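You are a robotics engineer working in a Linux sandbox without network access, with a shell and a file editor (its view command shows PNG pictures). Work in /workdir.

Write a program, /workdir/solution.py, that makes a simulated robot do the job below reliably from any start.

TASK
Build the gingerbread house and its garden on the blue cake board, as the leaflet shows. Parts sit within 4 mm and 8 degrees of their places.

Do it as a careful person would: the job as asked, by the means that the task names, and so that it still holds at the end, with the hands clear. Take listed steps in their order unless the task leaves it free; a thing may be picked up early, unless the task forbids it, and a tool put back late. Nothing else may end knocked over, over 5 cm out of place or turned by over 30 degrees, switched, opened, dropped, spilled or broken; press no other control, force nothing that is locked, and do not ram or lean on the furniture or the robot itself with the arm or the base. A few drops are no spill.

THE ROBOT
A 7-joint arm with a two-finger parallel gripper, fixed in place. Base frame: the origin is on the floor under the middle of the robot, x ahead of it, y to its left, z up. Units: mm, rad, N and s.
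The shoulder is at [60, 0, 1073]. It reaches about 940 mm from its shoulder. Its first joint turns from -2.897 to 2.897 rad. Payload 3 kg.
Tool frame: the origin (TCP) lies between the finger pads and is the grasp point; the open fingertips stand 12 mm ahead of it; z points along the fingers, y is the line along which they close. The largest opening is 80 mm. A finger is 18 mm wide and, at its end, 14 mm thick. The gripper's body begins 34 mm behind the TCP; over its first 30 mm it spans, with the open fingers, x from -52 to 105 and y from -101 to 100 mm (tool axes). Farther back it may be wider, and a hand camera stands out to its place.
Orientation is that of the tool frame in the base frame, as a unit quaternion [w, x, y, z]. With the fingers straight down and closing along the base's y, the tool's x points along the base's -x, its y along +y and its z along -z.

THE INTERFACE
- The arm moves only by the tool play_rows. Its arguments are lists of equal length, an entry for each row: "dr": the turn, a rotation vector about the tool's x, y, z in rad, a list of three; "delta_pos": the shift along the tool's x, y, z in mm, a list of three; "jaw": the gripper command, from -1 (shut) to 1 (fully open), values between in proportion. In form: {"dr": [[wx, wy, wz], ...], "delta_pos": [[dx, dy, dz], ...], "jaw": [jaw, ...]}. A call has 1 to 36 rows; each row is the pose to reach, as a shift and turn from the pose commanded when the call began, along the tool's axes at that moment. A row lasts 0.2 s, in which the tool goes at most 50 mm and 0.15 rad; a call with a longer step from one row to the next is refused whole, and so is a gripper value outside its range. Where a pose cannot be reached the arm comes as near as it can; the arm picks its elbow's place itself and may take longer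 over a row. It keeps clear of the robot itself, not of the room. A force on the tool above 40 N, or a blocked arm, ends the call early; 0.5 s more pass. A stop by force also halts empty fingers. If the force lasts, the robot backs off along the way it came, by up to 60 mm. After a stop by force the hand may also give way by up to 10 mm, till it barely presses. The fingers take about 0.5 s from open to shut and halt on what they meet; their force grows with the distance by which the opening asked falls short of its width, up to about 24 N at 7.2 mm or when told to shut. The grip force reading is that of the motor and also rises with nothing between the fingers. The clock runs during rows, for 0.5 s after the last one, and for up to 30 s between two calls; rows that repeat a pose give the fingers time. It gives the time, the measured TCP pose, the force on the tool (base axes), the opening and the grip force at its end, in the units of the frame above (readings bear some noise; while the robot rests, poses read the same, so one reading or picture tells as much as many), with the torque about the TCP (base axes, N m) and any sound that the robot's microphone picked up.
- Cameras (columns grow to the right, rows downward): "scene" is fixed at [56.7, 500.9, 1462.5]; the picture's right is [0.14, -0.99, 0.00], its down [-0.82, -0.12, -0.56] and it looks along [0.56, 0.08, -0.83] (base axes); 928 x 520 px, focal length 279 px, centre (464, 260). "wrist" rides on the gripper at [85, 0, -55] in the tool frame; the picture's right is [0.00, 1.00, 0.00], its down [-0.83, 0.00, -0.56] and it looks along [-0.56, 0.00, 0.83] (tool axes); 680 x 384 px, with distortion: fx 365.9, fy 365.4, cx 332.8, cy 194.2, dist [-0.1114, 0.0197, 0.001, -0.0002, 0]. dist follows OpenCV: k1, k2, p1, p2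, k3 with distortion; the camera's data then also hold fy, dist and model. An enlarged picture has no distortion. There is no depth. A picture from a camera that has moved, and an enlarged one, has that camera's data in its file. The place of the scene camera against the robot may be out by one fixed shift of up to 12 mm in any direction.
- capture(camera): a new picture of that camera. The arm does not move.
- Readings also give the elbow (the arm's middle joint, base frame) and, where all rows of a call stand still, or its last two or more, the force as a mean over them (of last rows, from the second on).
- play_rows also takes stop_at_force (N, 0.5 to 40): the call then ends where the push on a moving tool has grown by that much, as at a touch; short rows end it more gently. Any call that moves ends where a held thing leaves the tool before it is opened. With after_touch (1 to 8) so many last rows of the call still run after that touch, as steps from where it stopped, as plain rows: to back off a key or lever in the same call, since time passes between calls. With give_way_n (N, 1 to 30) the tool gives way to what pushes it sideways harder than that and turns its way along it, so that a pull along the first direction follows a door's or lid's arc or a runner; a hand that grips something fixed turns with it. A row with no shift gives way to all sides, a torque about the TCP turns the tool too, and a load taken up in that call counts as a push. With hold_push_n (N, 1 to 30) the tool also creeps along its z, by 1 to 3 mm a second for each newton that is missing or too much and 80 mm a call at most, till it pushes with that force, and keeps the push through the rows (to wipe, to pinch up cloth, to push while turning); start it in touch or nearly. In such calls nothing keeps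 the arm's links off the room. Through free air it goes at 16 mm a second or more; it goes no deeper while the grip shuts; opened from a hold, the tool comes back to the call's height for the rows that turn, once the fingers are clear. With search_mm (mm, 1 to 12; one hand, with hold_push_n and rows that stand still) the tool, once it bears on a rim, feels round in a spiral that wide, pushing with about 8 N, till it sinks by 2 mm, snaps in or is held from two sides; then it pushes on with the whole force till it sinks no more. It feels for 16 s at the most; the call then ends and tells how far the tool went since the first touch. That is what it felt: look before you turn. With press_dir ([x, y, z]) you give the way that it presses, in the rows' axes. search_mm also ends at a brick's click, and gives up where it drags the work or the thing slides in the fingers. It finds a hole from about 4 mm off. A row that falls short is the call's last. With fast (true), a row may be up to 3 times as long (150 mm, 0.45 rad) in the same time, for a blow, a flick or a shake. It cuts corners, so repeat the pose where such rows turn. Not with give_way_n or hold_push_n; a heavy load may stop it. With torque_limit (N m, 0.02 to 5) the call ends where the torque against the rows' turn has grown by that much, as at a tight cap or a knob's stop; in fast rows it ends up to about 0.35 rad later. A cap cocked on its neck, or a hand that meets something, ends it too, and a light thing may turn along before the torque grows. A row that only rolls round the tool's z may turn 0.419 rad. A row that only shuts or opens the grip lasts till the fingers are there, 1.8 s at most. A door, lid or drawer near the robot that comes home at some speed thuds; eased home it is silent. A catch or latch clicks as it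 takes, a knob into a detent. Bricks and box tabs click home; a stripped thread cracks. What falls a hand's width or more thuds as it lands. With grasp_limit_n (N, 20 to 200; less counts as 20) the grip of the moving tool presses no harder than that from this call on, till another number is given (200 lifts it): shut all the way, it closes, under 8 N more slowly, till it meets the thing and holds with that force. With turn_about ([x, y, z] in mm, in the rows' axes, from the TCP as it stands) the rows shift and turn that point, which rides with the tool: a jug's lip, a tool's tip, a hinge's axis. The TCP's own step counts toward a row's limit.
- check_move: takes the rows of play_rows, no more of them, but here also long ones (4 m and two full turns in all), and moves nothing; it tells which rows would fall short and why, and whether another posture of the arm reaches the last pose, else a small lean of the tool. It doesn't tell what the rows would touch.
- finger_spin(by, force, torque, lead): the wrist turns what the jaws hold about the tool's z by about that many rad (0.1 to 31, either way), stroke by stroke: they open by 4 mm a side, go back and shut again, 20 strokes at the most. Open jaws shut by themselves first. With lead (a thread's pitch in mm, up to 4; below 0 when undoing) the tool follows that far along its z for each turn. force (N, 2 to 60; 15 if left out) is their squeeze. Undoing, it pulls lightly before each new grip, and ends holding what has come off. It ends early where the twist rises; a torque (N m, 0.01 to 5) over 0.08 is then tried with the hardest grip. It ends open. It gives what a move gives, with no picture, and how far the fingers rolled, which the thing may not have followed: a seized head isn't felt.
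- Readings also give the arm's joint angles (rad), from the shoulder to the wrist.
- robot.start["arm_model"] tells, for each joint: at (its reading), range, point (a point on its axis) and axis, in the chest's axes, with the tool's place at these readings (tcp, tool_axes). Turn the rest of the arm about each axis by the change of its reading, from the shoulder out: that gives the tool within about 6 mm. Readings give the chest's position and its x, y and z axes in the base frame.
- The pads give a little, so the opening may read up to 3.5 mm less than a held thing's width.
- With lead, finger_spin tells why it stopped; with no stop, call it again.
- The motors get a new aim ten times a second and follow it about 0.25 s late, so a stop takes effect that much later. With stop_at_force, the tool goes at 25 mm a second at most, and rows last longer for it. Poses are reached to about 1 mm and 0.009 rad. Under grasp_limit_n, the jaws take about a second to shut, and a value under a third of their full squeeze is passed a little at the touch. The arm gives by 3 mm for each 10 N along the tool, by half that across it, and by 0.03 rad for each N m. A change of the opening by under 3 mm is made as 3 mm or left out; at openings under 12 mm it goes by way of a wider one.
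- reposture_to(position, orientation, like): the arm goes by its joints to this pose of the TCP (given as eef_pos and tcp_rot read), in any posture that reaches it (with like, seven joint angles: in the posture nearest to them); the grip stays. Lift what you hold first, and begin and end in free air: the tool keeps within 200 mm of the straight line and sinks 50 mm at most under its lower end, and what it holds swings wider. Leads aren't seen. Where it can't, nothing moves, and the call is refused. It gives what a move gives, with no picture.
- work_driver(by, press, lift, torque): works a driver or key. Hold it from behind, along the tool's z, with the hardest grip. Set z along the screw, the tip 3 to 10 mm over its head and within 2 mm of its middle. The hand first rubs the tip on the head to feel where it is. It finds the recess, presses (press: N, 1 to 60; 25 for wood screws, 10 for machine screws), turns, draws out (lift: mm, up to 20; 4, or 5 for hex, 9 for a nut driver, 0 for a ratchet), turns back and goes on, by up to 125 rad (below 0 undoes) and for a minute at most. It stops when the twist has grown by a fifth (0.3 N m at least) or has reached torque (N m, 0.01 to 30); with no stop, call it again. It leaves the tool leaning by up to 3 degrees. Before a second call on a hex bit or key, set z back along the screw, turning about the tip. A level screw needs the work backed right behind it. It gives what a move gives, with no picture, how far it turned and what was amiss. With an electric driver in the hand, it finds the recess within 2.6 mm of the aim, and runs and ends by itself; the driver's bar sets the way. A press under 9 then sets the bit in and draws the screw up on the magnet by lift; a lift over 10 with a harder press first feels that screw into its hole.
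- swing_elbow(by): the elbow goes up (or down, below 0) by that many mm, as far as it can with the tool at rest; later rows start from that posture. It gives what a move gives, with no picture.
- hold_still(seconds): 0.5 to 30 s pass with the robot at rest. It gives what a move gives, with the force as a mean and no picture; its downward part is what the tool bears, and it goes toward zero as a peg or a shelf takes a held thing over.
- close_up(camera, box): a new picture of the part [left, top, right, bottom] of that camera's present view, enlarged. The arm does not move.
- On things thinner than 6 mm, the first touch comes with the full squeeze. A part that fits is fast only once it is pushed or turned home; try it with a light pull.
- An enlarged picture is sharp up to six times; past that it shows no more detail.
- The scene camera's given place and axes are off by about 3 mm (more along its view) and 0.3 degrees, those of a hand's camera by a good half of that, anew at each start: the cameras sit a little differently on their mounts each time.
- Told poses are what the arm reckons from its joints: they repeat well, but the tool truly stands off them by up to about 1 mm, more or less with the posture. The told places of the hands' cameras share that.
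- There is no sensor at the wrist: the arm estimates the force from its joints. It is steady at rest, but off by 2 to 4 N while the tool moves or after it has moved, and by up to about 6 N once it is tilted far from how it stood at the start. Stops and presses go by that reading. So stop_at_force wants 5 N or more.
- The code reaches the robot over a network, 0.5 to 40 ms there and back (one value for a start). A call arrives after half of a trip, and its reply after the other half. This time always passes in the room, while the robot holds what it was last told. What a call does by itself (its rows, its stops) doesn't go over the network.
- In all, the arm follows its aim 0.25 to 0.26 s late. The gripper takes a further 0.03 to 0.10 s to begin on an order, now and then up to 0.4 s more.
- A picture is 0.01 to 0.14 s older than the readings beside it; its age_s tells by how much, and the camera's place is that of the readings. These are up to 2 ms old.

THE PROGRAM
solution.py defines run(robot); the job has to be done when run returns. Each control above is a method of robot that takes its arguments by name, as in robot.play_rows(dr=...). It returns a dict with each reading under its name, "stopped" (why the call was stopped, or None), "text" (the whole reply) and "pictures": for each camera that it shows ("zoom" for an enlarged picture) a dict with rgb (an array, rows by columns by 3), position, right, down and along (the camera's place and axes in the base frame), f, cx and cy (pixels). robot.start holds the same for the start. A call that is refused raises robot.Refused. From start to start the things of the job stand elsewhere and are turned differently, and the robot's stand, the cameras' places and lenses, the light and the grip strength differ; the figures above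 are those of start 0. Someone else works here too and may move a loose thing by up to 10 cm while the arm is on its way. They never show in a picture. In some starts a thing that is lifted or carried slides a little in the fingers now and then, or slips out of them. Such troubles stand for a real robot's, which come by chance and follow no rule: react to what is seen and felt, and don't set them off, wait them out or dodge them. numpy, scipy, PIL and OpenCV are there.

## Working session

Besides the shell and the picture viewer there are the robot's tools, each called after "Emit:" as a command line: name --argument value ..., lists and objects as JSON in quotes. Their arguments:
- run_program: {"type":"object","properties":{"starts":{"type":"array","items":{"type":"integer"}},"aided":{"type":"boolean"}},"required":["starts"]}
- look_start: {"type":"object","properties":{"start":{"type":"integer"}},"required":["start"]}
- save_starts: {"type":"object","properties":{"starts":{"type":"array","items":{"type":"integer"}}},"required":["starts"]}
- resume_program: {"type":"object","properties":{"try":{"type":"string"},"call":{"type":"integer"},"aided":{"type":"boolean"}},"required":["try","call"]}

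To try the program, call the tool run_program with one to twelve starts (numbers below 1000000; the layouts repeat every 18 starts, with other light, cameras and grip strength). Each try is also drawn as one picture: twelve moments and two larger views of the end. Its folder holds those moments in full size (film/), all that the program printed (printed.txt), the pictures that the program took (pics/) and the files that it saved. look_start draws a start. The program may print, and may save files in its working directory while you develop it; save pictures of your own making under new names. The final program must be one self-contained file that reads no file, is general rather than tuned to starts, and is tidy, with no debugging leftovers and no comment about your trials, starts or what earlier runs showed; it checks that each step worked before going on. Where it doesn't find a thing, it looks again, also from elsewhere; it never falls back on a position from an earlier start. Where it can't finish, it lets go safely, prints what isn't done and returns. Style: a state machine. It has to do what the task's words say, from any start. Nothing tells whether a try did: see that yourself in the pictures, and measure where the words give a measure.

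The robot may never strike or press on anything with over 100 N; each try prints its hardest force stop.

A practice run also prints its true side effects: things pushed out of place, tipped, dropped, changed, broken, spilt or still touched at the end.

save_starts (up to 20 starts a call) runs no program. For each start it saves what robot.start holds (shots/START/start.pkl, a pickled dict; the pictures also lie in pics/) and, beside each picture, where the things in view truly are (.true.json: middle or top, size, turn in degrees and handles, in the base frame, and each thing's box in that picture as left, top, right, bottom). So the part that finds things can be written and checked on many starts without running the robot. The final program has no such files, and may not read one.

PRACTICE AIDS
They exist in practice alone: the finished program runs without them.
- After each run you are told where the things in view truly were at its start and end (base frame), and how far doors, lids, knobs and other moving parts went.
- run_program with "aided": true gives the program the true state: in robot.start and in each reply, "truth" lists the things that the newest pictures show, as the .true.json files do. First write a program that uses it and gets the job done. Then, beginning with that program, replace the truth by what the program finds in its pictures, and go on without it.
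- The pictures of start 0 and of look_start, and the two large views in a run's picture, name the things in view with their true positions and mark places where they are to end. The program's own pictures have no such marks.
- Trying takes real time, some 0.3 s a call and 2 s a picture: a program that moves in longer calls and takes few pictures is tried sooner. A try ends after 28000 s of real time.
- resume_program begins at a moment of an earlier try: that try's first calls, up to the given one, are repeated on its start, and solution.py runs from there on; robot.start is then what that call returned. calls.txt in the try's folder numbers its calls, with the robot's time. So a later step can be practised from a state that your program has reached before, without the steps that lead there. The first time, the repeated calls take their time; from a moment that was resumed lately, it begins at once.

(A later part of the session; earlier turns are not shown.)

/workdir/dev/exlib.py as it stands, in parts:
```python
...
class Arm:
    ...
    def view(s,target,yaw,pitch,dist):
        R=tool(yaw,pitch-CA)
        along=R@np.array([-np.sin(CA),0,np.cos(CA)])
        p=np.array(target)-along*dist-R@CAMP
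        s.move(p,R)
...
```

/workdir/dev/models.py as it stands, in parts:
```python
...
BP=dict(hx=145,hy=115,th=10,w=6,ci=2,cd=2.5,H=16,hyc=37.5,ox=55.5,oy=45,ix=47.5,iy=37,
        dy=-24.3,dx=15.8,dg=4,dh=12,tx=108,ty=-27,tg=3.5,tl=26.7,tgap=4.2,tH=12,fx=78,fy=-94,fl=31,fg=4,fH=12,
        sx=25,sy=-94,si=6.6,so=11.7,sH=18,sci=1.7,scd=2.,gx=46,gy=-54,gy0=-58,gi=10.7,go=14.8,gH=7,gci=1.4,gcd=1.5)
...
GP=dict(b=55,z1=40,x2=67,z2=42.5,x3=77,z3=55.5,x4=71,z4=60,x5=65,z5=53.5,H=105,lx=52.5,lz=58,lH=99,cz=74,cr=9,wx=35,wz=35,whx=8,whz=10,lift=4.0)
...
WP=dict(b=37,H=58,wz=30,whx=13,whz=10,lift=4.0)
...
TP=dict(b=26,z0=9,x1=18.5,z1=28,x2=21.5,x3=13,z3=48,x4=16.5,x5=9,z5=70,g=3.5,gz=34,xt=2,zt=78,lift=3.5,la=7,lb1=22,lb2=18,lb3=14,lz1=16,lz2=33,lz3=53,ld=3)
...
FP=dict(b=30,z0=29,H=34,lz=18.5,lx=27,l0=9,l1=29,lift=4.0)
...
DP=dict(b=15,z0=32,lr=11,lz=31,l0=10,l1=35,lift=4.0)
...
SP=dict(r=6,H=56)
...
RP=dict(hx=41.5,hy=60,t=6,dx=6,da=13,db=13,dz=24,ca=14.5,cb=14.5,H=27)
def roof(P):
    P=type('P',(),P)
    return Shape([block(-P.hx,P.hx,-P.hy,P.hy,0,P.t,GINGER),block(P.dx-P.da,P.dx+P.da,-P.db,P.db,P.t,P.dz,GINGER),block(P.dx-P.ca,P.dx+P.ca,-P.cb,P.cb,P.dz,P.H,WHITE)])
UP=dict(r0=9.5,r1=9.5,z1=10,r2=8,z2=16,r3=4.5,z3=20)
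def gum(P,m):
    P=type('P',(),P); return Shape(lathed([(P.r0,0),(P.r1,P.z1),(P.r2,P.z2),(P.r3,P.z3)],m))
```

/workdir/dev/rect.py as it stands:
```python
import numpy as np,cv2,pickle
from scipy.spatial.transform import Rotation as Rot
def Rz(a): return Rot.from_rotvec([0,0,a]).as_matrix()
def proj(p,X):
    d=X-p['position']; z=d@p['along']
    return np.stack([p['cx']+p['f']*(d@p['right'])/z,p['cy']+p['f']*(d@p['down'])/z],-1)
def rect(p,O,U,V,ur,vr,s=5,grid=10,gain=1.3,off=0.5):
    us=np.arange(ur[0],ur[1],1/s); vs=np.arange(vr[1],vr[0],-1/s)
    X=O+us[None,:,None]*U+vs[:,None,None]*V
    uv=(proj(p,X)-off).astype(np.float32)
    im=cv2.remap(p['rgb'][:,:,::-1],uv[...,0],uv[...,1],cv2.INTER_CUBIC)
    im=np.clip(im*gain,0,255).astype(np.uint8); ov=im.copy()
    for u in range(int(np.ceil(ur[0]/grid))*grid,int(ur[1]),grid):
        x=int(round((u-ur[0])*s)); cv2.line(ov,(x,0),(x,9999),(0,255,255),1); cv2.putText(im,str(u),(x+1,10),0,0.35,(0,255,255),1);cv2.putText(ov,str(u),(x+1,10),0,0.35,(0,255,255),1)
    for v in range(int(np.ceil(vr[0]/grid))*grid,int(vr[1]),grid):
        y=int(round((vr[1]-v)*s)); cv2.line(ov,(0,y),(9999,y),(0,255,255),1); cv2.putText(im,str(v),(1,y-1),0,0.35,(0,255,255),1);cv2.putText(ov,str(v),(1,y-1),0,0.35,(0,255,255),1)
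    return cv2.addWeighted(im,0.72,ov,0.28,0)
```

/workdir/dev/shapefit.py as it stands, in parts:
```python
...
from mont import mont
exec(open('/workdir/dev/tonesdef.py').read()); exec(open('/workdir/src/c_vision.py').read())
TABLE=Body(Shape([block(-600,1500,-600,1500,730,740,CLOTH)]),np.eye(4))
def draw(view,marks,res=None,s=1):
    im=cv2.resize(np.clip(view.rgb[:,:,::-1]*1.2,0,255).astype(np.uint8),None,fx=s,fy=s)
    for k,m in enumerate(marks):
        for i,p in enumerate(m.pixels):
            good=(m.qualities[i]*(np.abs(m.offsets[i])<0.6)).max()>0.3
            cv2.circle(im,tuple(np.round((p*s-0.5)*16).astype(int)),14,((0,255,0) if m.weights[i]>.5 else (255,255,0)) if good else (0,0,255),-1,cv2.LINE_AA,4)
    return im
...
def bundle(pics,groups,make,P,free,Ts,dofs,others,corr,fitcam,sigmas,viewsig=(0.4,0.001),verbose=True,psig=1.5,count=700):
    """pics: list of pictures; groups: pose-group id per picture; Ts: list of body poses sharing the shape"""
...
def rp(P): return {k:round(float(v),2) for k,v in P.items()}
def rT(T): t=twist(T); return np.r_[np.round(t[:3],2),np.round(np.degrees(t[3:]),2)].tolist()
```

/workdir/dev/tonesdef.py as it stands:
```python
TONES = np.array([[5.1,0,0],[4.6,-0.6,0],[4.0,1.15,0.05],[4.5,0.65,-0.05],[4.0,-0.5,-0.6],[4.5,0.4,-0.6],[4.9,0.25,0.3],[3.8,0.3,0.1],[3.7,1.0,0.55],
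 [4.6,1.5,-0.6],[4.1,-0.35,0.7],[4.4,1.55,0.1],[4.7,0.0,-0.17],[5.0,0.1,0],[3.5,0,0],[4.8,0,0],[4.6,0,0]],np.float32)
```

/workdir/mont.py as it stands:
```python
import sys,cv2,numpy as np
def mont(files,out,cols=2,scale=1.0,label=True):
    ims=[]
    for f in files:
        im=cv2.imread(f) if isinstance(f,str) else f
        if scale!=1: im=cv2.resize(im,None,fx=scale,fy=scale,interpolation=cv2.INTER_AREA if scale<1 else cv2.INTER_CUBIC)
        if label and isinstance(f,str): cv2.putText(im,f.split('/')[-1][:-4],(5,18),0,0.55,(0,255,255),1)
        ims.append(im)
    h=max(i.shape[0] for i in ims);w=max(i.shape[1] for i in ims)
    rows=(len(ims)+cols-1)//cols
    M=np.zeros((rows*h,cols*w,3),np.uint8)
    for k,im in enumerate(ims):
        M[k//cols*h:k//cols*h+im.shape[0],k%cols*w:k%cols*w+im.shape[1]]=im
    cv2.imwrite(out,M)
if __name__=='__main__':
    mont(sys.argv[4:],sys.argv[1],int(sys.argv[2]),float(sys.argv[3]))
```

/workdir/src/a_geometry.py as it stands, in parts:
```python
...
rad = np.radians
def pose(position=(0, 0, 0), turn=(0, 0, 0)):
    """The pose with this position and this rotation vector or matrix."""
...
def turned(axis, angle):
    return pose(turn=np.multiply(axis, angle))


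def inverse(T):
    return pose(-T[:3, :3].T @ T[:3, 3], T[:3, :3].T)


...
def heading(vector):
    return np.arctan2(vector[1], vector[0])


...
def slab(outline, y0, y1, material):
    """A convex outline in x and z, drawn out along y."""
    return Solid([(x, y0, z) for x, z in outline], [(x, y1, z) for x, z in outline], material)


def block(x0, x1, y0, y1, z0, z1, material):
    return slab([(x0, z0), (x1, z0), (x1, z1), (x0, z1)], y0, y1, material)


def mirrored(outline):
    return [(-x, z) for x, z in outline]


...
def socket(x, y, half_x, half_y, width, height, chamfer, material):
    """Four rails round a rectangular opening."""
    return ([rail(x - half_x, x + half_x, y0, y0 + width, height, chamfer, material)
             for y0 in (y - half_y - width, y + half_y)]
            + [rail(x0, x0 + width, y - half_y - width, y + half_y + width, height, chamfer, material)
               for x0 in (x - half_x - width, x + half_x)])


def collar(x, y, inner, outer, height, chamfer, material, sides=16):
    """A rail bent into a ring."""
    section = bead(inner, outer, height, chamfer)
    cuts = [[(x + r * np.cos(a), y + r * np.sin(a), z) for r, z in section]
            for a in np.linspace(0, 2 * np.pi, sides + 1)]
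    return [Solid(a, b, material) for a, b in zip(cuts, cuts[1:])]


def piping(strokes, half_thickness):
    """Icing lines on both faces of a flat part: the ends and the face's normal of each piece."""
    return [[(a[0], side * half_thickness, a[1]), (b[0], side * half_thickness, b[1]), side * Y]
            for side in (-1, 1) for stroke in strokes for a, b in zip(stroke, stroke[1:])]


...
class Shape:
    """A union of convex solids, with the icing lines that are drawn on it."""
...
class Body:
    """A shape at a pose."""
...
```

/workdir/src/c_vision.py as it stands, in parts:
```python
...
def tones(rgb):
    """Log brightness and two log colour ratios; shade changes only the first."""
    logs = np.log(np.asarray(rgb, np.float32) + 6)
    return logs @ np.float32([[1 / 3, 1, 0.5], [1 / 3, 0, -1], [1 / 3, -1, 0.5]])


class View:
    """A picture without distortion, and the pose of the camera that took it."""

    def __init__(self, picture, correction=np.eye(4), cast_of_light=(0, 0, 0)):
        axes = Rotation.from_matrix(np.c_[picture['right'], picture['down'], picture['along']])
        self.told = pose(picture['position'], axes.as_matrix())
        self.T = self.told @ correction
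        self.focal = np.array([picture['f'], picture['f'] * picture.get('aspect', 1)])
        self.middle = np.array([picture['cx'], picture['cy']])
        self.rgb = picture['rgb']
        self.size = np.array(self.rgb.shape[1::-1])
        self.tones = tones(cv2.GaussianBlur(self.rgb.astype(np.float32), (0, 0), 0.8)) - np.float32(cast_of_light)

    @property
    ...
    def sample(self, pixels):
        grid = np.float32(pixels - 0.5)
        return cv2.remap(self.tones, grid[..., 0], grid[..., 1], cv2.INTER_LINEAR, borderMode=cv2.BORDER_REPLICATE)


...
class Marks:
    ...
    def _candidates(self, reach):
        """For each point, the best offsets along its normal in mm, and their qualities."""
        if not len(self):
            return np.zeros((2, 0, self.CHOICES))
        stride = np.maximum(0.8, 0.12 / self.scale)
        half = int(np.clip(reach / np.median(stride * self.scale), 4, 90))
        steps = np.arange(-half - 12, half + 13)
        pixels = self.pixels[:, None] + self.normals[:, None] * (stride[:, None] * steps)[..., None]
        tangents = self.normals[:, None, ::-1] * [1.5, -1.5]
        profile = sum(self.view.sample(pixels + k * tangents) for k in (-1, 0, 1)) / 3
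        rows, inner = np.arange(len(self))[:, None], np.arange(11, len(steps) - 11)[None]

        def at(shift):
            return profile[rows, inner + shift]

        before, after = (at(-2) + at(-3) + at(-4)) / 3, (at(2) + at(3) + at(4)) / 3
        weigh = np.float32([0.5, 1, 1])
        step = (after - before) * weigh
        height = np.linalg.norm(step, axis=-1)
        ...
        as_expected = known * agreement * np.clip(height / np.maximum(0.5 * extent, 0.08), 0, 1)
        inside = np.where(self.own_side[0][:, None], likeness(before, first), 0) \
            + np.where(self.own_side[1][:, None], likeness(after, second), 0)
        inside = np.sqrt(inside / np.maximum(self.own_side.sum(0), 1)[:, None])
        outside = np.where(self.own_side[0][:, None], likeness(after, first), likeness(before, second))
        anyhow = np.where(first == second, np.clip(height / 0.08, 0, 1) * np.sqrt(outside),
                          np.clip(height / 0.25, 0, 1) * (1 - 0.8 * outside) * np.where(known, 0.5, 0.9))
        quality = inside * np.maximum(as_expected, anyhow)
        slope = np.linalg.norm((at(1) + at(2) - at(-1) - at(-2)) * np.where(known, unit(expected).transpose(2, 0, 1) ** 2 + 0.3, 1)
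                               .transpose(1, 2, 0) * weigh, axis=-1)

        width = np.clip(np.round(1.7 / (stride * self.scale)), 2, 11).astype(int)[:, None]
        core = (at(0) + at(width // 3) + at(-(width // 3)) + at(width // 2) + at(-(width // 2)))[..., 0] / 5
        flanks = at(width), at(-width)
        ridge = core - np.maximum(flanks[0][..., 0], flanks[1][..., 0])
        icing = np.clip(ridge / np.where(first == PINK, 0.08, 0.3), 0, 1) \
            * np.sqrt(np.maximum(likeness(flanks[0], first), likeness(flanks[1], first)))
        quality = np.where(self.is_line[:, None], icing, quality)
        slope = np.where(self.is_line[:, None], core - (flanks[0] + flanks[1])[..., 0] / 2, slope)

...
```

View /workdir/m.png

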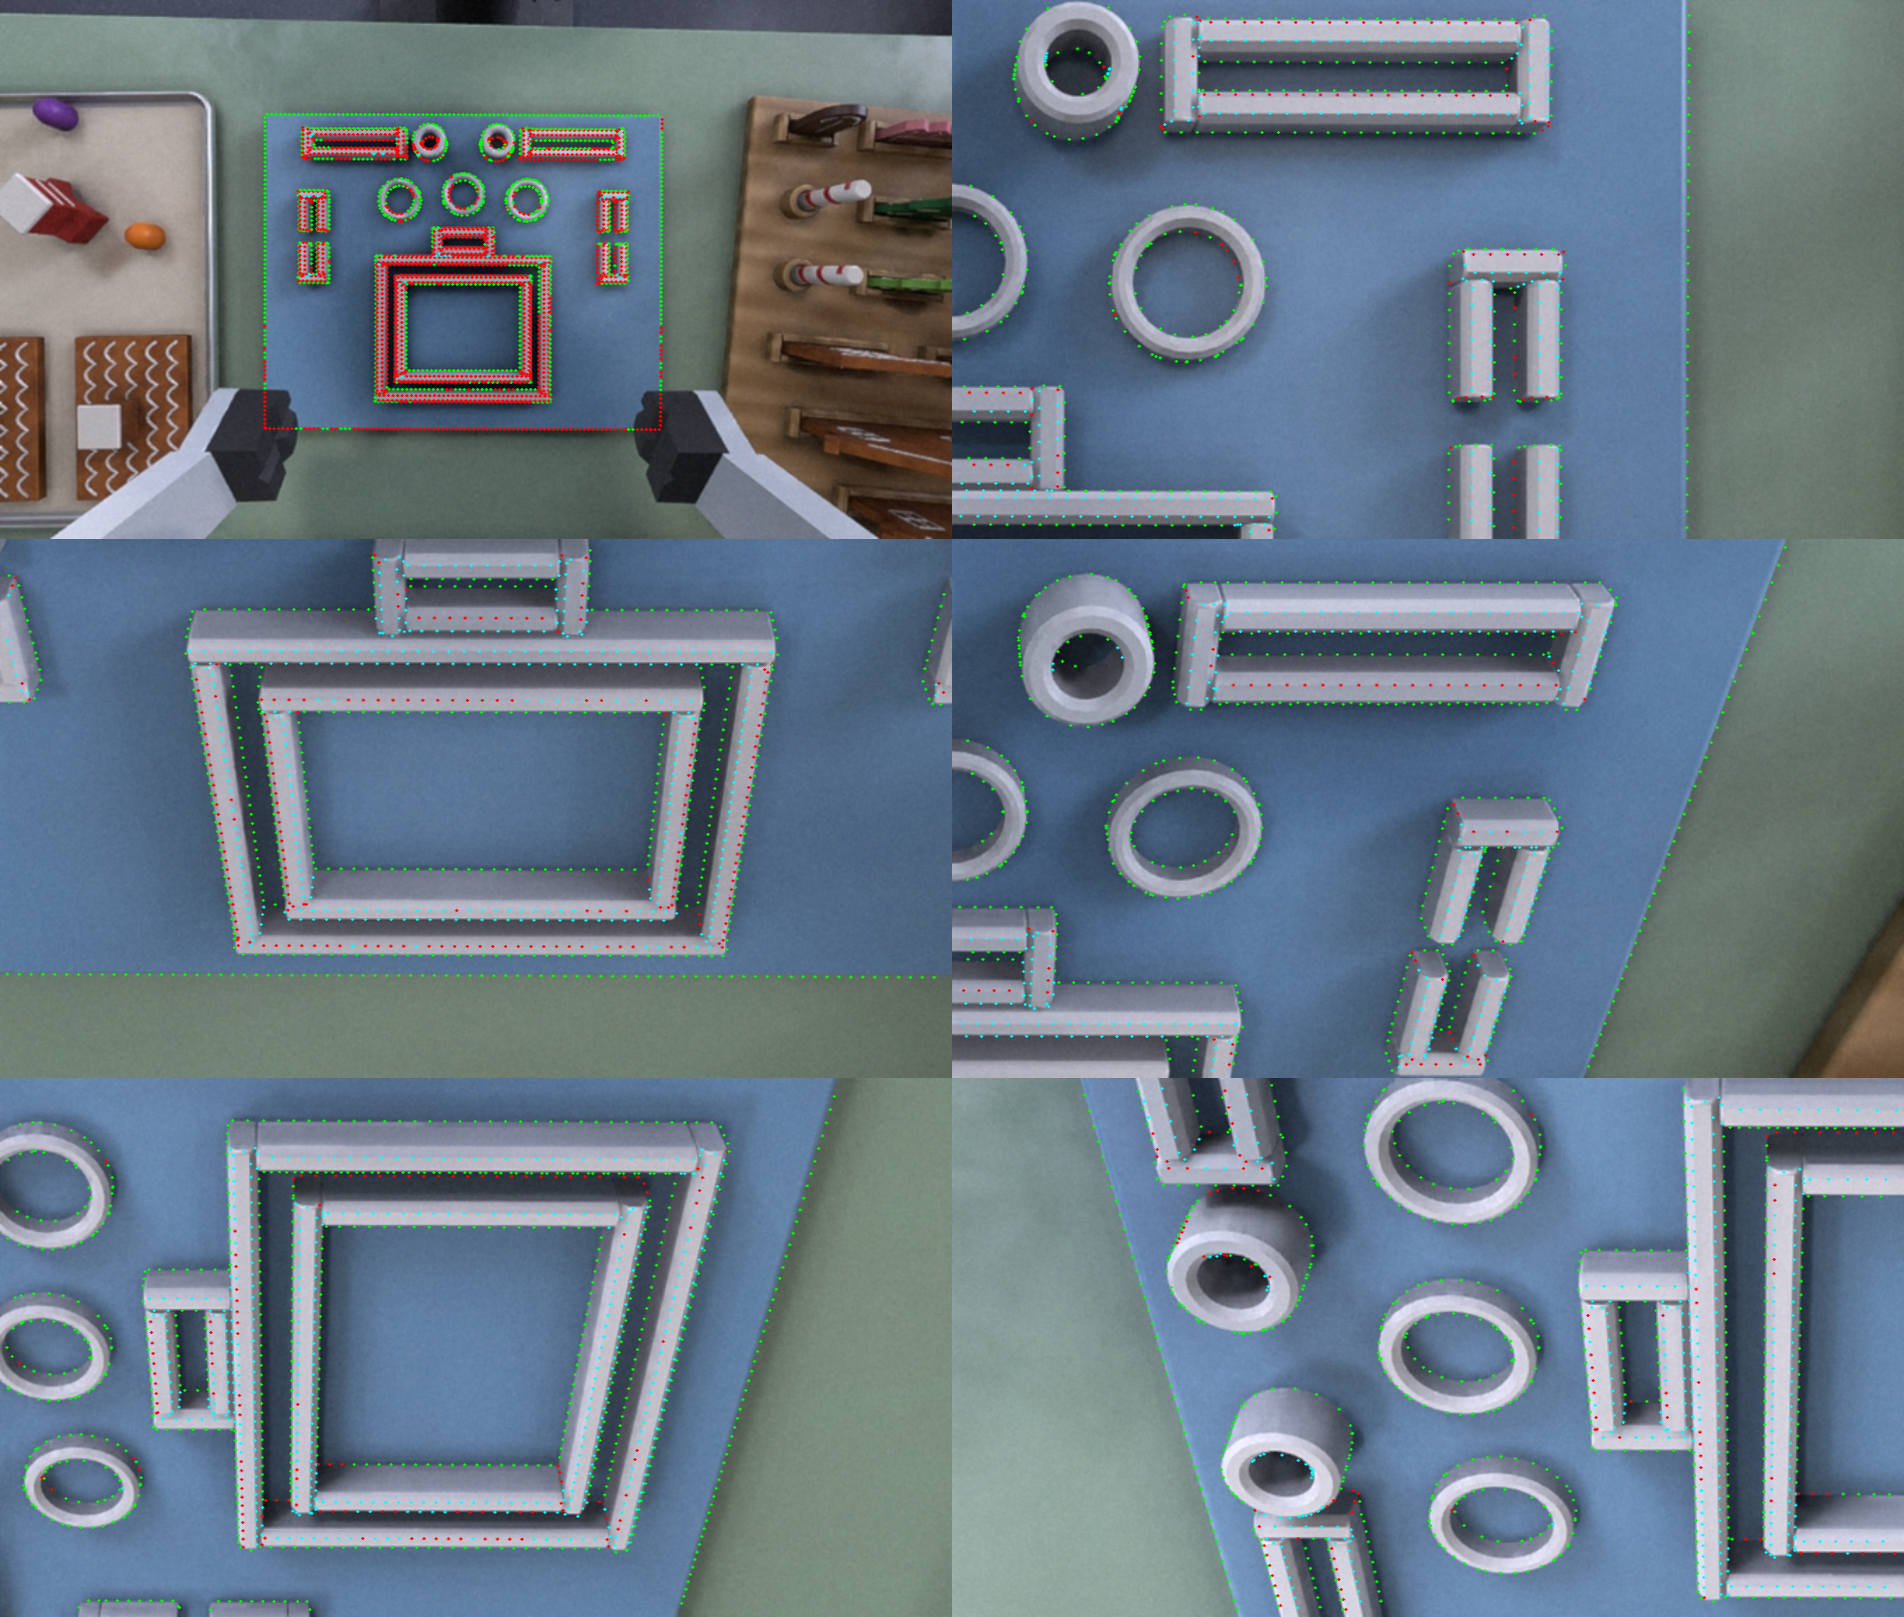

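```bash
cd /workdir; python3 - <<'E'
s=open('src/c_vision.py').read()
s=s.replace("""        self.tones = tones(cv2.GaussianBlur(self.rgb.astype(np.float32), (0, 0), 0.8)) - np.float32(cast_of_light)
""","""        self.smooth = cv2.GaussianBlur(self.rgb.astype(np.float32), (0, 0), 0.7) * np.float32(gains)
""").replace("cast_of_light=(0, 0, 0)","gains=(1, 1, 1)").replace("cv2.remap(self.tones,","cv2.remap(self.smooth,")
s=s.replace("""        profile = sum(self.view.sample(pixels + k * tangents) for k in (-1, 0, 1)) / 3
""","""        colours = sum(self.view.sample(pixels + k * tangents) for k in (-1, 0, 1)) / 3
        profile = tones(colours)
""")
s=s.replace("""        def at(shift):
            return profile[rows, inner + shift]
""","""        def at(shift, values=profile):
            return values[rows, inner + shift]
""")
a=s.index("        slope = np.linalg.norm((at(1)"); b=s.index("        width = np.clip")
s=s[:a]+"        slope = np.linalg.norm(at(1, colours) + at(2, colours) - at(-1, colours) - at(-2, colours), axis=-1)\n\n"+s[b:]
s=s.replace("self.focal = np.array([picture['f'], picture['f'] * picture.get('aspect', 1)])","self.focal = np.array([picture['f'], picture['f'] * picture.get('aspect', 1)])")
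open('src/c_vision.py','w').write(s)
E
cat > /tmp/a.py <<'E'
import sys; sys.path[:0]=['/workdir/dev']
from shapefit import *
import time
L=pickle.load(open('runs/003_start4/log.pkl','rb'))
idx=[i for i,p in enumerate(L) if 'dist' not in p and i%6!=1]
pics=[L[i] for i in idx]; groups=[i//6 for i in idx]
BP.update({'w': 6, 'ci': 1.6, 'cd': 2.09, 'H': 12.05, 'hyc': 40.28, 'ox': 55.63, 'oy': 45.58, 'ix': 48.08, 'iy': 38.04, 'dy': -21.71, 'dx': 15.75, 'dg': 3.73, 'dh': 8.9, 'tx': 107.72, 'ty': -25.18, 'tg': 3.25, 'tl': 26.82, 'tgap': 4.59, 'tH': 9.91, 'fx': 78.46, 'fy': -92.56, 'fl': 30.8, 'fg': 3.76, 'fH': 9.04, 'sx': 24.12, 'sy': -92.6, 'si': 6.36, 'so': 11.74, 'sH': 15.68, 'sci': 1.6, 'scd': 2., 'gx': 46.27, 'gy': -52.37, 'gy0': -56.39, 'gi': 10.8, 'go': 15.2, 'gH': 6.09, 'gci': 1.23, 'gcd': 1.5})
T=pose((396.5,373.5,750),(0,0,rad(-44)))
for asp in (1,365.4/365.9):
  for p in pics: p['aspect']=asp
  P,Ts,corr,gv,views,M=bundle(pics,groups,board,BP,[],[T],[3,3,1e-3,0,0,.02],[TABLE],np.eye(4),1,[2.5,1.5,1],verbose=False)
  P,Ts,corr,gv,views,M=bundle(pics,groups,board,P,[k for k in BP],Ts,[3,3,1e-3,0,0,.02],[TABLE],corr,1,[1,.8,.6,.4,.3,.3,.25],count=1500)
  print(rp(P),rT(Ts[0]),rT(corr)); print(np.round(gv*[1,1,1,57,57,57],2))
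  if asp==1: pickle.dump(corr,open('/tmp/corr4.pkl','wb'))
E
python3 /tmp/a.py | grep -v "^sg [01] \|sg 0.[3468]"
```

```text
sg 0.25 n 18848 inl 12071 rms 0.132
{'hx': 144.89, 'hy': 114.82, 'th': 9.62, 'w': 6.0, 'ci': 1.35, 'cd': 2.13, 'H': 11.87, 'hyc': 40.56, 'ox': 55.87, 'oy': 45.83, 'ix': 48.02, 'iy': 37.94, 'dy': -21.53, 'dx': 15.96, 'dg': 3.94, 'dh': 8.77, 'tx': 107.91, 'ty': -24.97, 'tg': 3.43, 'tl': 27.03, 'tgap': 4.68, 'tH': 9.81, 'fx': 78.65, 'fy': -92.54, 'fl': 31.05, 'fg': 3.93, 'fH': 8.82, 'sx': 24.19, 'sy': -92.55, 'si': 6.5, 'so': 11.63, 'sH': 14.83, 'sci': 1.93, 'scd': 2.17, 'gx': 46.35, 'gy': -52.27, 'gy0': -56.32, 'gi': 11.02, 'go': 15.11, 'gH': 5.98, 'gci': 1.19, 'gcd': 1.64} [396.27, 372.95, 750.0, 0.0, 0.0, -43.94] [-0.46, -1.67, 0.35, -0.26, -0.09, -0.15]
[[ 0.11  1.16  0.59 -0.11  0.02  0.01]
 [-0.07 -0.55 -0.27  0.04  0.01  0.02]
 [-0.22 -0.3   0.05  0.05 -0.02 -0.01]
 [-0.14 -0.04 -0.09  0.   -0.03 -0.03]
 [ 0.32 -0.3  -0.28  0.01  0.02  0.01]]
sg 0.25 n 18814 inl 11998 rms 0.133
{'hx': 144.87, 'hy': 114.83, 'th': 9.57, 'w': 6.0, 'ci': 1.35, 'cd': 2.16, 'H': 11.92, 'hyc': 40.58, 'ox': 55.85, 'oy': 45.84, 'ix': 48.01, 'iy': 37.95, 'dy': -21.51, 'dx': 15.95, 'dg': 3.94, 'dh': 8.82, 'tx': 107.91, 'ty': -24.97, 'tg': 3.43, 'tl': 27.04, 'tgap': 4.67, 'tH': 9.82, 'fx': 78.65, 'fy': -92.55, 'fl': 31.05, 'fg': 3.93, 'fH': 8.85, 'sx': 24.19, 'sy': -92.55, 'si': 6.51, 'so': 11.62, 'sH': 14.88, 'sci': 1.98, 'scd': 2.14, 'gx': 46.34, 'gy': -52.26, 'gy0': -56.3, 'gi': 11.02, 'go': 15.11, 'gH': 6.05, 'gci': 1.18, 'gcd': 1.66} [396.26, 372.93, 750.0, 0.0, 0.0, -43.92] [-0.47, -1.22, 0.4, -0.18, -0.08, -0.16]
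[[ 0.1   1.12  0.75 -0.11  0.02  0.01]
 [-0.08 -0.59 -0.27  0.04  0.01  0.02]
 [-0.21 -0.27 -0.01  0.05 -0.02 -0.01]
 [-0.12 -0.03 -0.14  0.   -0.03 -0.03]
 [ 0.3  -0.26 -0.32  0.02  0.03  0.01]]
```

```bash
cd /workdir; cat > /tmp/a.py <<'E'
import sys,json; sys.path[:0]=['/workdir/dev']
from shapefit import *
A=[]
for s in range(18):
    t=json.load(open(f'shots/{s}/pics/000_scene.true.json'))['things']
    t=[x for x in t if x['name'] not in('cake board','gingerbread roof')]
    if len(t)!=13: print(s,len(t)); continue
    A.append(np.array([x['centre'][:2] for x in t])); names=[x['name'] for x in t]; 
    c=A[-1]-A[-1].mean(0); y=rad(t[0]['yaw'])
    for it in range(2):
        l=c@turned(Z,y)[:2,:2]
        y-=-np.mean([heading(l[j]-l[i]) for i,j in ((2,8),(3,9),(4,10))])
    A[-1]=l
A=np.array(A)
for n,m,sd in zip(names,A.mean(0),A.std(0)): print(n,np.round(m-A.mean(0)[-1],1),np.round(sd,1))
from rect import rect,Rz
L=pickle.load(open('runs/004_start4/log.pkl','rb')); corr=pickle.load(open('/tmp/corr4.pkl','rb'))
def cp(p):
    v=View(p,corr); return dict(p,position=v.T[:3,3],right=v.T[:3,0],down=v.T[:3,1],along=v.T[:3,2])
R=Rz(rad(-49))
a=rect(cp(L[1]),np.array([143.3,471,750]),R[:,0],R[:,1],(-220,60),(-50,320),2.2,20)
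R=Rz(rad(-43))
b=rect(cp(L[28]),np.array([646.3,282,747]),R[:,0],R[:,1],(-90,190),(-280,100),2.2,20)
c=rect(cp(L[30]),np.array([646.3,282,790]),R[:,0],R[:,1],(10,90),(-190,-100),9,10)
mont([a,b,c],'m.png',3)
E
python3 /tmp/a.py
```

```text
gingerbread gable [-68. 212.] [0.5 0.2]
gingerbread wall [-144.1  159. ] [0.3 0.3]
dark tree biscuit [-168.2   53. ] [0.4 0.3]
pale tree biscuit [-168.1  106.1] [0.3 0.2]
fence wafer [-168.1   -0. ] [0.4 0.2]
candy stick [-0.  53.1] [0.4 0.3]
gingerbread gable [-107.9  265. ] [0.4 0.3]
gingerbread wall [-31.9 159.1] [0.4 0.3]
dark tree biscuit [-78.1  53.1] [0.3 0.2]
pale tree biscuit [-78. 106.] [0.4 0.3]
fence wafer [-78.   0.] [0.4 0.3]
candy stick [  0.  106.1] [0.3 0.3]
chocolate door [0. 0.] [0.2 0.3]
```

View /workdir/m.png

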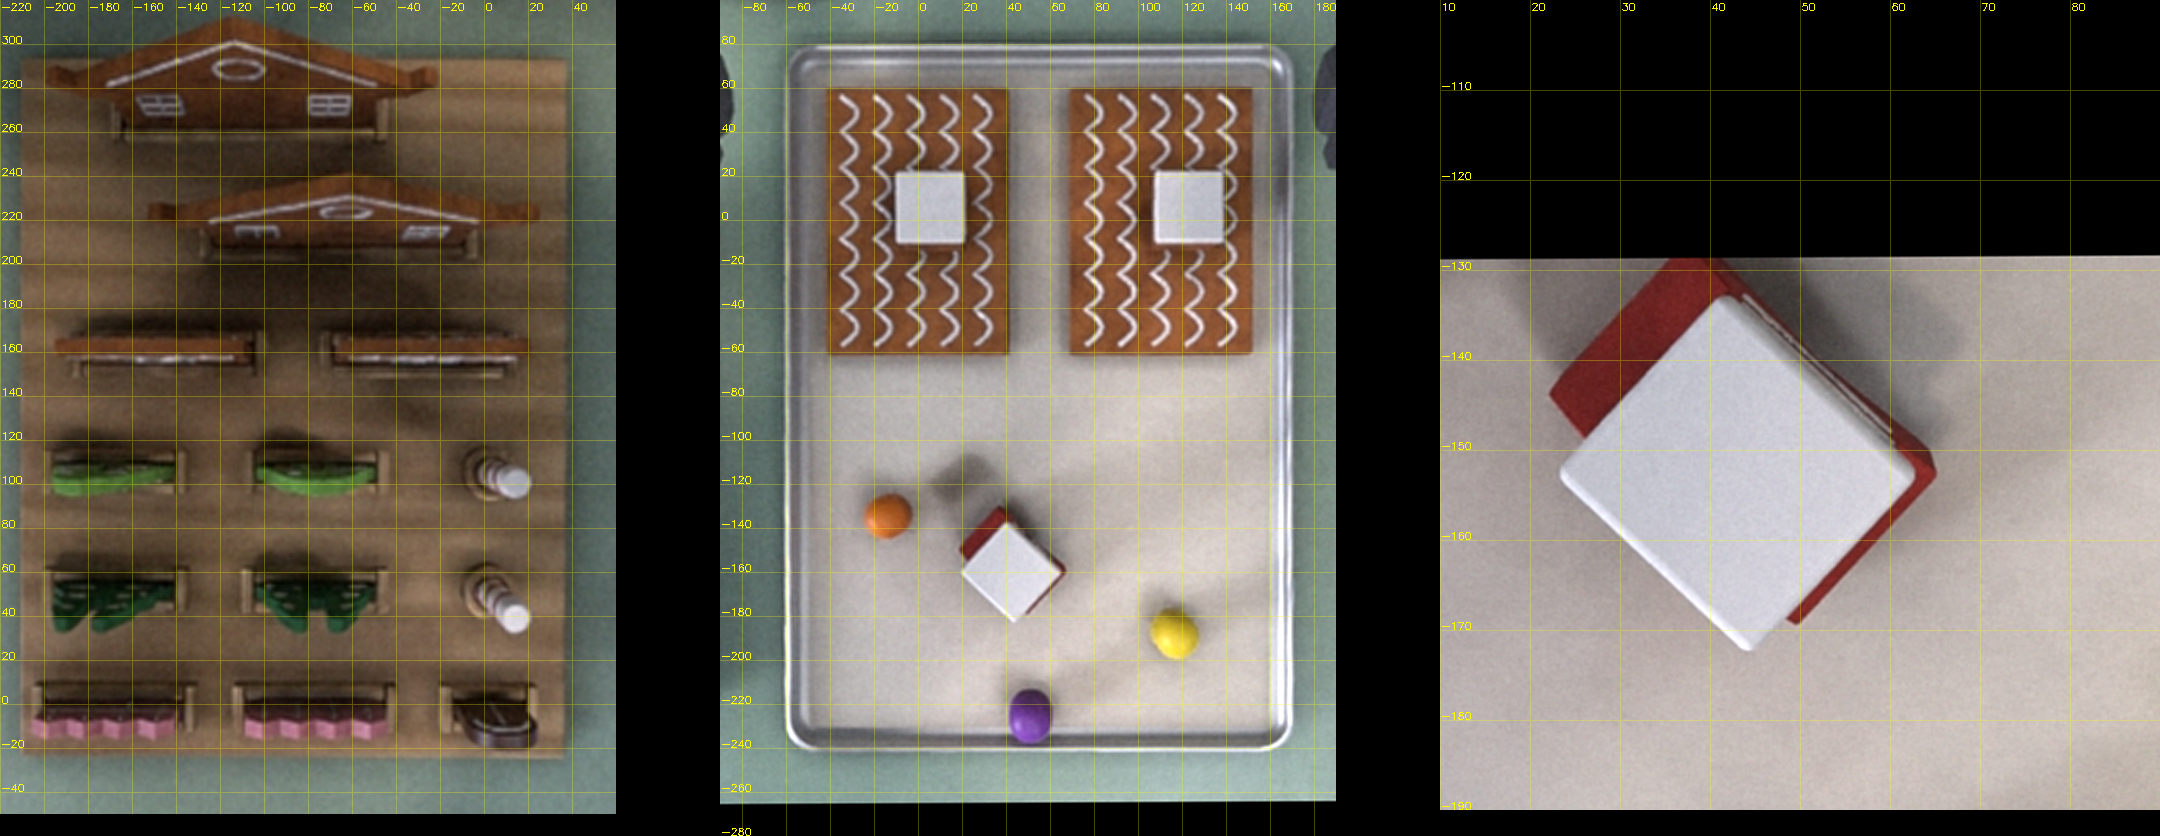

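```bash
cd /workdir; cat >> dev/models.py <<'E'
RACKPOS=dict(gable=[(-68,212),(-108,265)],wall=[(-32,159),(-144,159)],dark=[(-78,53),(-168,53)],pale=[(-78,106),(-168,106)],fence=[(-78,0),(-168,0)],stick=[(0,53),(0,106)],door=[(0,0)])
KP=dict(x0=-210,x1=36,y0=-24,y1=293,w=5,h=12,hs=14,g=4.3,e=1,ci=1.3,cd=2,si=7,so=11.5)
def rack(P):
    P=type('P',(),P); S=[block(P.x0,P.x1,P.y0,P.y1,-10,0,WOOD)]
    for k,hx,t in (('gable',55,0),('wall',37,0),('dark',26,-.5),('pale',26,-.5),('fence',30,0),('door',15,0)):
        for x,y in RACKPOS[k]: S+=socket(x,y,hx+P.e,P.g+t,P.w,P.h,(P.ci,P.cd),WOOD)
    for x,y in RACKPOS['stick']: S+=collar(x,y,P.si,P.so,P.hs,(P.ci,P.cd),WOOD)
    return Shape(S)
CP=dict(fx=15,nz=12,ox=20.5,oz=7,sx=12,sz=17,hy=12,tz=40,ca=14,cb=14,H=43,l1=26,l2=33,lx=9,lift=12.5)
def chimney(P):
    P=type('P',(),P); leg=[(0,P.nz),(P.fx,0),(P.ox,P.oz),(P.sx,P.sz),(0,P.sz)]
    return Shape([slab(leg,-P.hy,P.hy,RED),slab(mirrored(leg),-P.hy,P.hy,RED),block(-P.sx,P.sx,-P.hy,P.hy,P.sz,P.tz,RED),block(-P.ca,P.ca,-P.cb,P.cb,P.tz,P.H,WHITE)],piping([[(-P.lx,z),(P.lx,z)] for z in (P.l1,P.l2)],P.lift))
YP=dict(hx=115,hy=160,z=4,h=12,w=5)
def tray(P):
    P=type('P',(),P)
    return Shape([block(-P.hx+1,P.hx-1,-P.hy+1,P.hy-1,0,P.z,CREAM)]+socket(0,0,P.hx-P.w,P.hy-P.w,P.w,P.h,(1,1),STEEL))
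E
cat > /tmp/a.py <<'E'
import sys,json; sys.path[:0]=['/workdir/dev']
from shapefit import *
L=pickle.load(open('runs/004_start4/log.pkl','rb')); corr=pickle.load(open('/tmp/corr4.pkl','rb'))
idx=[i for i in range(27) if i%9>1]; pics=[L[i] for i in idx]; groups=[i//9 for i in idx]
mk=dict(gable=(gable,GP),wall=(wall,WP),dark=(dark,TP),pale=(pale,TP),fence=(fence,FP),stick=(stick,SP),door=(door,DP))
TR=pose((143.3,471,750),(0,0,rad(-49)))
def bodies(TR,skip=None): return [Body(mk[k][0](mk[k][1]),TR@pose((x,y,0))) for k in mk if k!=skip for x,y in RACKPOS[k]]
# everything as one shape for per-view pose
def allshape(P):
    S=Shape.__new__(Shape); return S
i2=[i for i in range(27) if i%9>0]
P,Ts,_,gv,views,M=bundle([L[i] for i in i2],[i//9 for i in i2],rack,KP,list(KP),[TR],[3,3,1e-3,0,0,.02],bodies(TR)+[TABLE],corr,0,[1.5,1,.8,.6,.4,.3],verbose=False)
print(rp(P),rT(Ts[0]));print(np.round(gv*[1,1,1,57,57,57],2))
TR=Ts[0]; RB=Body(rack(P),TR)
for p,g in zip(pics,groups):
    v=View(p,corr@pose(gv[g,:3],gv[g,3:])); p.update(position=v.T[:3,3],right=v.T[:3,0],down=v.T[:3,1],along=v.T[:3,2])
out=[]
for k in mk:
    P,Ts,_,g2,views,M=bundle(pics,groups,mk[k][0],mk[k][1],list(mk[k][1]),[TR@pose((x,y,0)) for x,y in RACKPOS[k]],[1,1,1e-3,0,0,.01],bodies(TR,k)+[RB,TABLE],np.eye(4),0,[1.2,1,.8,.6,.4,.3,.3],viewsig=(1e-3,1e-5),verbose=False)
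    print(k,rp(P),[rT(inverse(TR)@T)[:2] for T in Ts])
    j=list(mk).index(k); out.append(draw(views[7+j],M[7+j]))
    if k in('gable','dark'): out.append(draw(views[14+j],M[14+j]))
mont(out,'m.png',3)
E
python3 /tmp/a.py
```

```text
{'x0': -211.68, 'x1': 35.9, 'y0': -23.65, 'y1': 293.21, 'w': 4.85, 'h': 9.37, 'hs': 12.76, 'g': 5.3, 'e': 1.94, 'ci': 0.79, 'cd': 3.03, 'si': 6.98, 'so': 11.79} [143.47, 470.63, 750.0, 0.0, 0.0, -49.16]
[[ 0.06  0.43  0.1  -0.05  0.01  0.01]
 [-0.29  0.68 -0.19 -0.06 -0.03 -0.04]
 [ 0.73  0.65 -0.36 -0.09  0.08  0.02]]
gable {'b': 54.57, 'z1': 40.49, 'x2': 66.44, 'z2': 43.15, 'x3': 76.62, 'z3': 55.86, 'x4': 71.46, 'z4': 59.65, 'x5': 66.16, 'z5': 52.63, 'H': 104.07, 'lx': 52.35, 'lz': 57.81, 'lH': 98.93, 'cz': 74.17, 'cr': 9.04, 'wx': 34.84, 'wz': 35.4, 'whx': 7.93, 'whz': 9.91, 'lift': 3.94} [[-68.07, 211.4], [-107.87, 264.33]]
wall {'b': 36.9, 'H': 57.33, 'wz': 31.0, 'whx': 12.97, 'whz': 9.85, 'lift': 3.59} [[-32.22, 158.62], [-143.69, 158.4]]
dark {'b': 25.88, 'z0': 9.84, 'x1': 16.75, 'z1': 27.37, 'x2': 21.61, 'x3': 11.87, 'z3': 47.45, 'x4': 16.64, 'x5': 9.36, 'z5': 68.74, 'g': 3.63, 'gz': 32.96, 'xt': 2.0, 'zt': 78.0, 'lift': 2.94, 'la': 7.0, 'lb1': 22.0, 'lb2': 17.96, 'lb3': 14.03, 'lz1': 16.43, 'lz2': 33.24, 'lz3': 52.63, 'ld': 3.05} [[-77.98, 53.15], [-167.74, 53.03]]
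pale {'b': 25.87, 'z0': 10.07, 'x1': 16.58, 'z1': 27.97, 'x2': 21.56, 'x3': 11.95, 'z3': 47.93, 'x4': 16.71, 'x5': 9.44, 'z5': 68.72, 'g': 3.64, 'gz': 34.96, 'xt': 2.29, 'zt': 76.9, 'lift': 2.86, 'la': 7.21, 'lb1': 22.04, 'lb2': 18.02, 'lb3': 13.88, 'lz1': 16.58, 'lz2': 33.44, 'lz3': 52.8, 'ld': 3.03} [[-77.96, 106.03], [-167.69, 105.89]]
fence {'b': 29.83, 'z0': 29.19, 'H': 33.72, 'lz': 19.57, 'lx': 27.0, 'l0': 9.0, 'l1': 29.0, 'lift': 4.04} [[-78.16, 0.27], [-168.72, 0.27]]
stick {'r': 6.0, 'H': 54.59} [[-0.32, 53.12], [-0.33, 106.04]]
door {'b': 14.64, 'z0': 31.23, 'lr': 10.94, 'lz': 30.88, 'l0': 10.0, 'l1': 35.0, 'lift': 3.35} [[-0.26, 0.51]]
```

View /workdir/m.png

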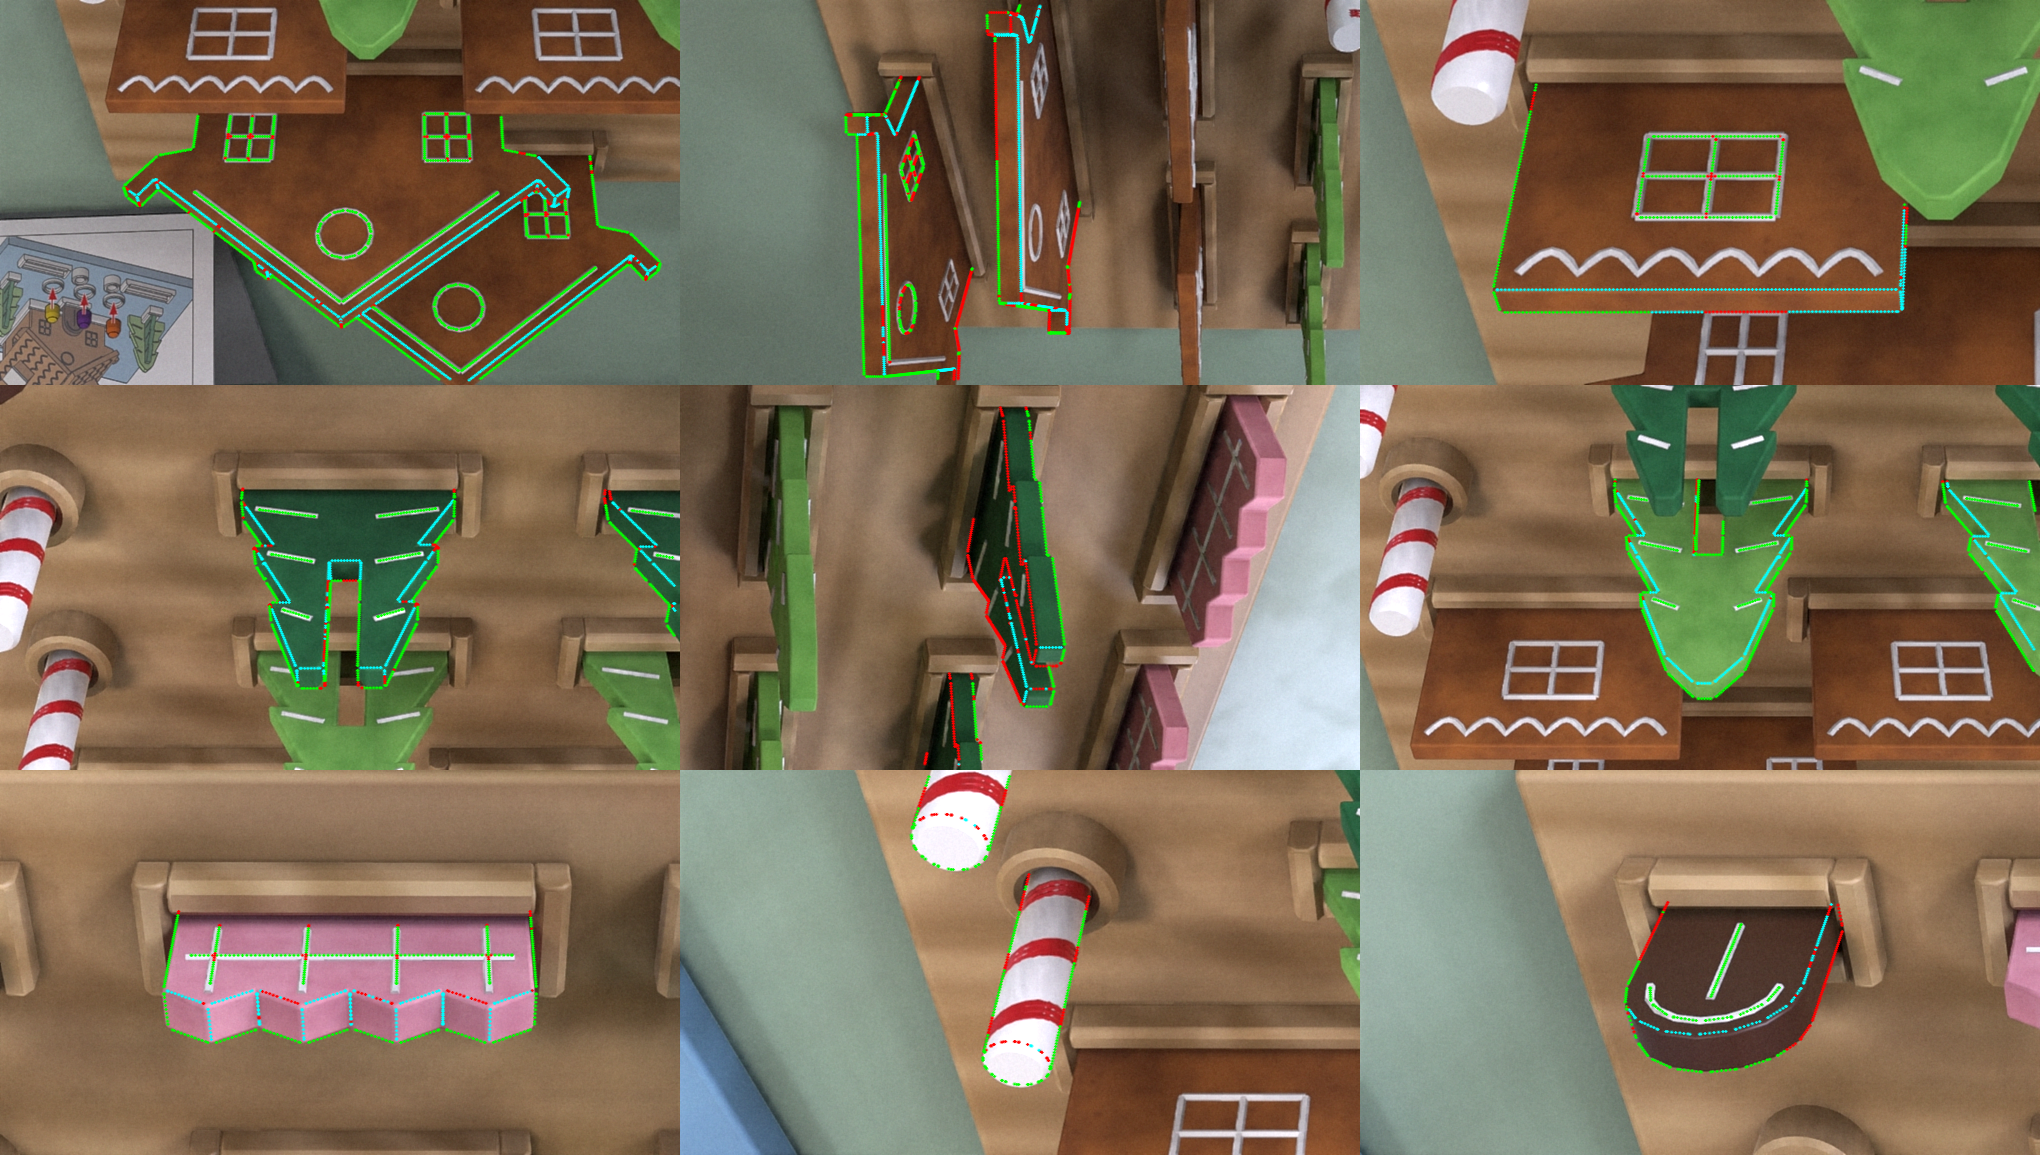

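```bash
cd /workdir; cat > /tmp/a.py <<'E'
import sys,json; sys.path[:0]=['/workdir/dev']
from shapefit import *
L=pickle.load(open('runs/004_start4/log.pkl','rb')); corr=pickle.load(open('/tmp/corr4.pkl','rb'))
idx=[i for i in range(27,48) if (i-27)%7>0]; pics=[L[i] for i in idx]; groups=[(i-27)//7 for i in idx]
T0=pose((646.3,282,744),(0,0,rad(-43)))
TY=T0@pose((55,-80,-4)); TB=Body(tray(YP),TY)
RP.update(dx=3)
P,Ts,_,gv,views,M=bundle(pics,groups,roof,RP,list(RP),[T0,T0@pose((110,0,0))],[3,3,1e-3,0,0,.02],[TB,TABLE],corr,0,[2.5,1.5,1,.8,.6,.4,.3],verbose=False)
print(rp(P),[rT(T) for T in Ts]);print(np.round(gv*[1,1,1,57,57,57],2)); out=[draw(views[i],M[i]) for i in (1,7,13)]
RB=[Body(roof(P),T) for T in Ts]
for p,g in zip(pics,groups):
    v=View(p,corr@pose(gv[g,:3],gv[g,3:])); p.update(position=v.T[:3,3],right=v.T[:3,0],down=v.T[:3,1],along=v.T[:3,2])
kw=dict(viewsig=(1e-3,1e-5),verbose=False)
P,Ts,_,gv,views,M=bundle(pics,groups,chimney,CP,list(CP),[T0@pose((43,-153,0),(0,0,rad(-43)))],[3,3,1e-3,0,0,.05],[TB,TABLE],np.eye(4),0,[3,3,2.5,2,2,1.5,1.5,1,.8,.6,.4,.3],psig=3,**kw)
print(rp(P),[rT(T) for T in Ts]); out+=[draw(views[i],M[i]) for i in (2,8,14)]
CB=Body(chimney(P),Ts[0])
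for m,xy,i in ((ORANGE,(-11,-133),9),(YELLOW,(113,-185),10),(PURPLE,(51,-220),14)):
    P,Ts,_,gv,views,M=bundle(pics,groups,lambda P:gum(P,m),UP,list(UP),[T0@pose((*xy,0))],[3,3,1e-3,0,0,0],[TB,TABLE,CB],np.eye(4),0,[3,2.5,1.5,1,.8,.6,.4,.3],**kw)
    print(rp(P),[rT(T) for T in Ts]); out+=[draw(views[i],M[i])]
mont(out,'m.png',3)
E
python3 /tmp/a.py
```

```text
{'hx': 41.2, 'hy': 59.85, 't': 5.73, 'dx': 8.28, 'da': 12.39, 'db': 13.51, 'dz': 24.24, 'ca': 14.53, 'cb': 15.15, 'H': 25.24} [[645.2, 282.11, 744.0, 0.0, 0.0, -42.85], [725.37, 207.51, 744.0, 0.0, 0.0, -42.95]]
[[ 0.58  0.81  0.71  0.04  0.06 -0.02]
 [ 0.56  1.04 -0.78  0.02  0.01  0.02]
 [-1.04  1.49  0.16  0.05 -0.09 -0.01]]
{'fx': 20.89, 'nz': 11.69, 'ox': 20.81, 'oz': 15.42, 'sx': 13.76, 'sz': 21.02, 'hy': 12.67, 'tz': 41.85, 'ca': 14.94, 'cb': 13.79, 'H': 44.18, 'l1': 26.0, 'l2': 33.0, 'lx': 9.0, 'lift': 12.5} [[573.15, 141.99, 744.0, 0.0, 0.0, -86.09]]
{'r0': 9.94, 'r1': 9.7, 'z1': 11.0, 'r2': 8.63, 'z2': 16.35, 'r3': 4.5, 'z3': 20.0} [[545.12, 193.93, 744.0, 0.0, 0.0, -43.0]]
{'r0': 9.97, 'r1': 9.7, 'z1': 9.52, 'r2': 9.62, 'z2': 12.59, 'r3': 5.89, 'z3': 19.87} [[603.49, 67.66, 744.0, 0.0, 0.0, -43.0]]
{'r0': 9.91, 'r1': 9.79, 'z1': 10.59, 'r2': 9.46, 'z2': 13.1, 'r3': 6.26, 'z3': 19.44} [[530.82, 84.69, 744.0, 0.0, 0.0, -43.0]]
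```

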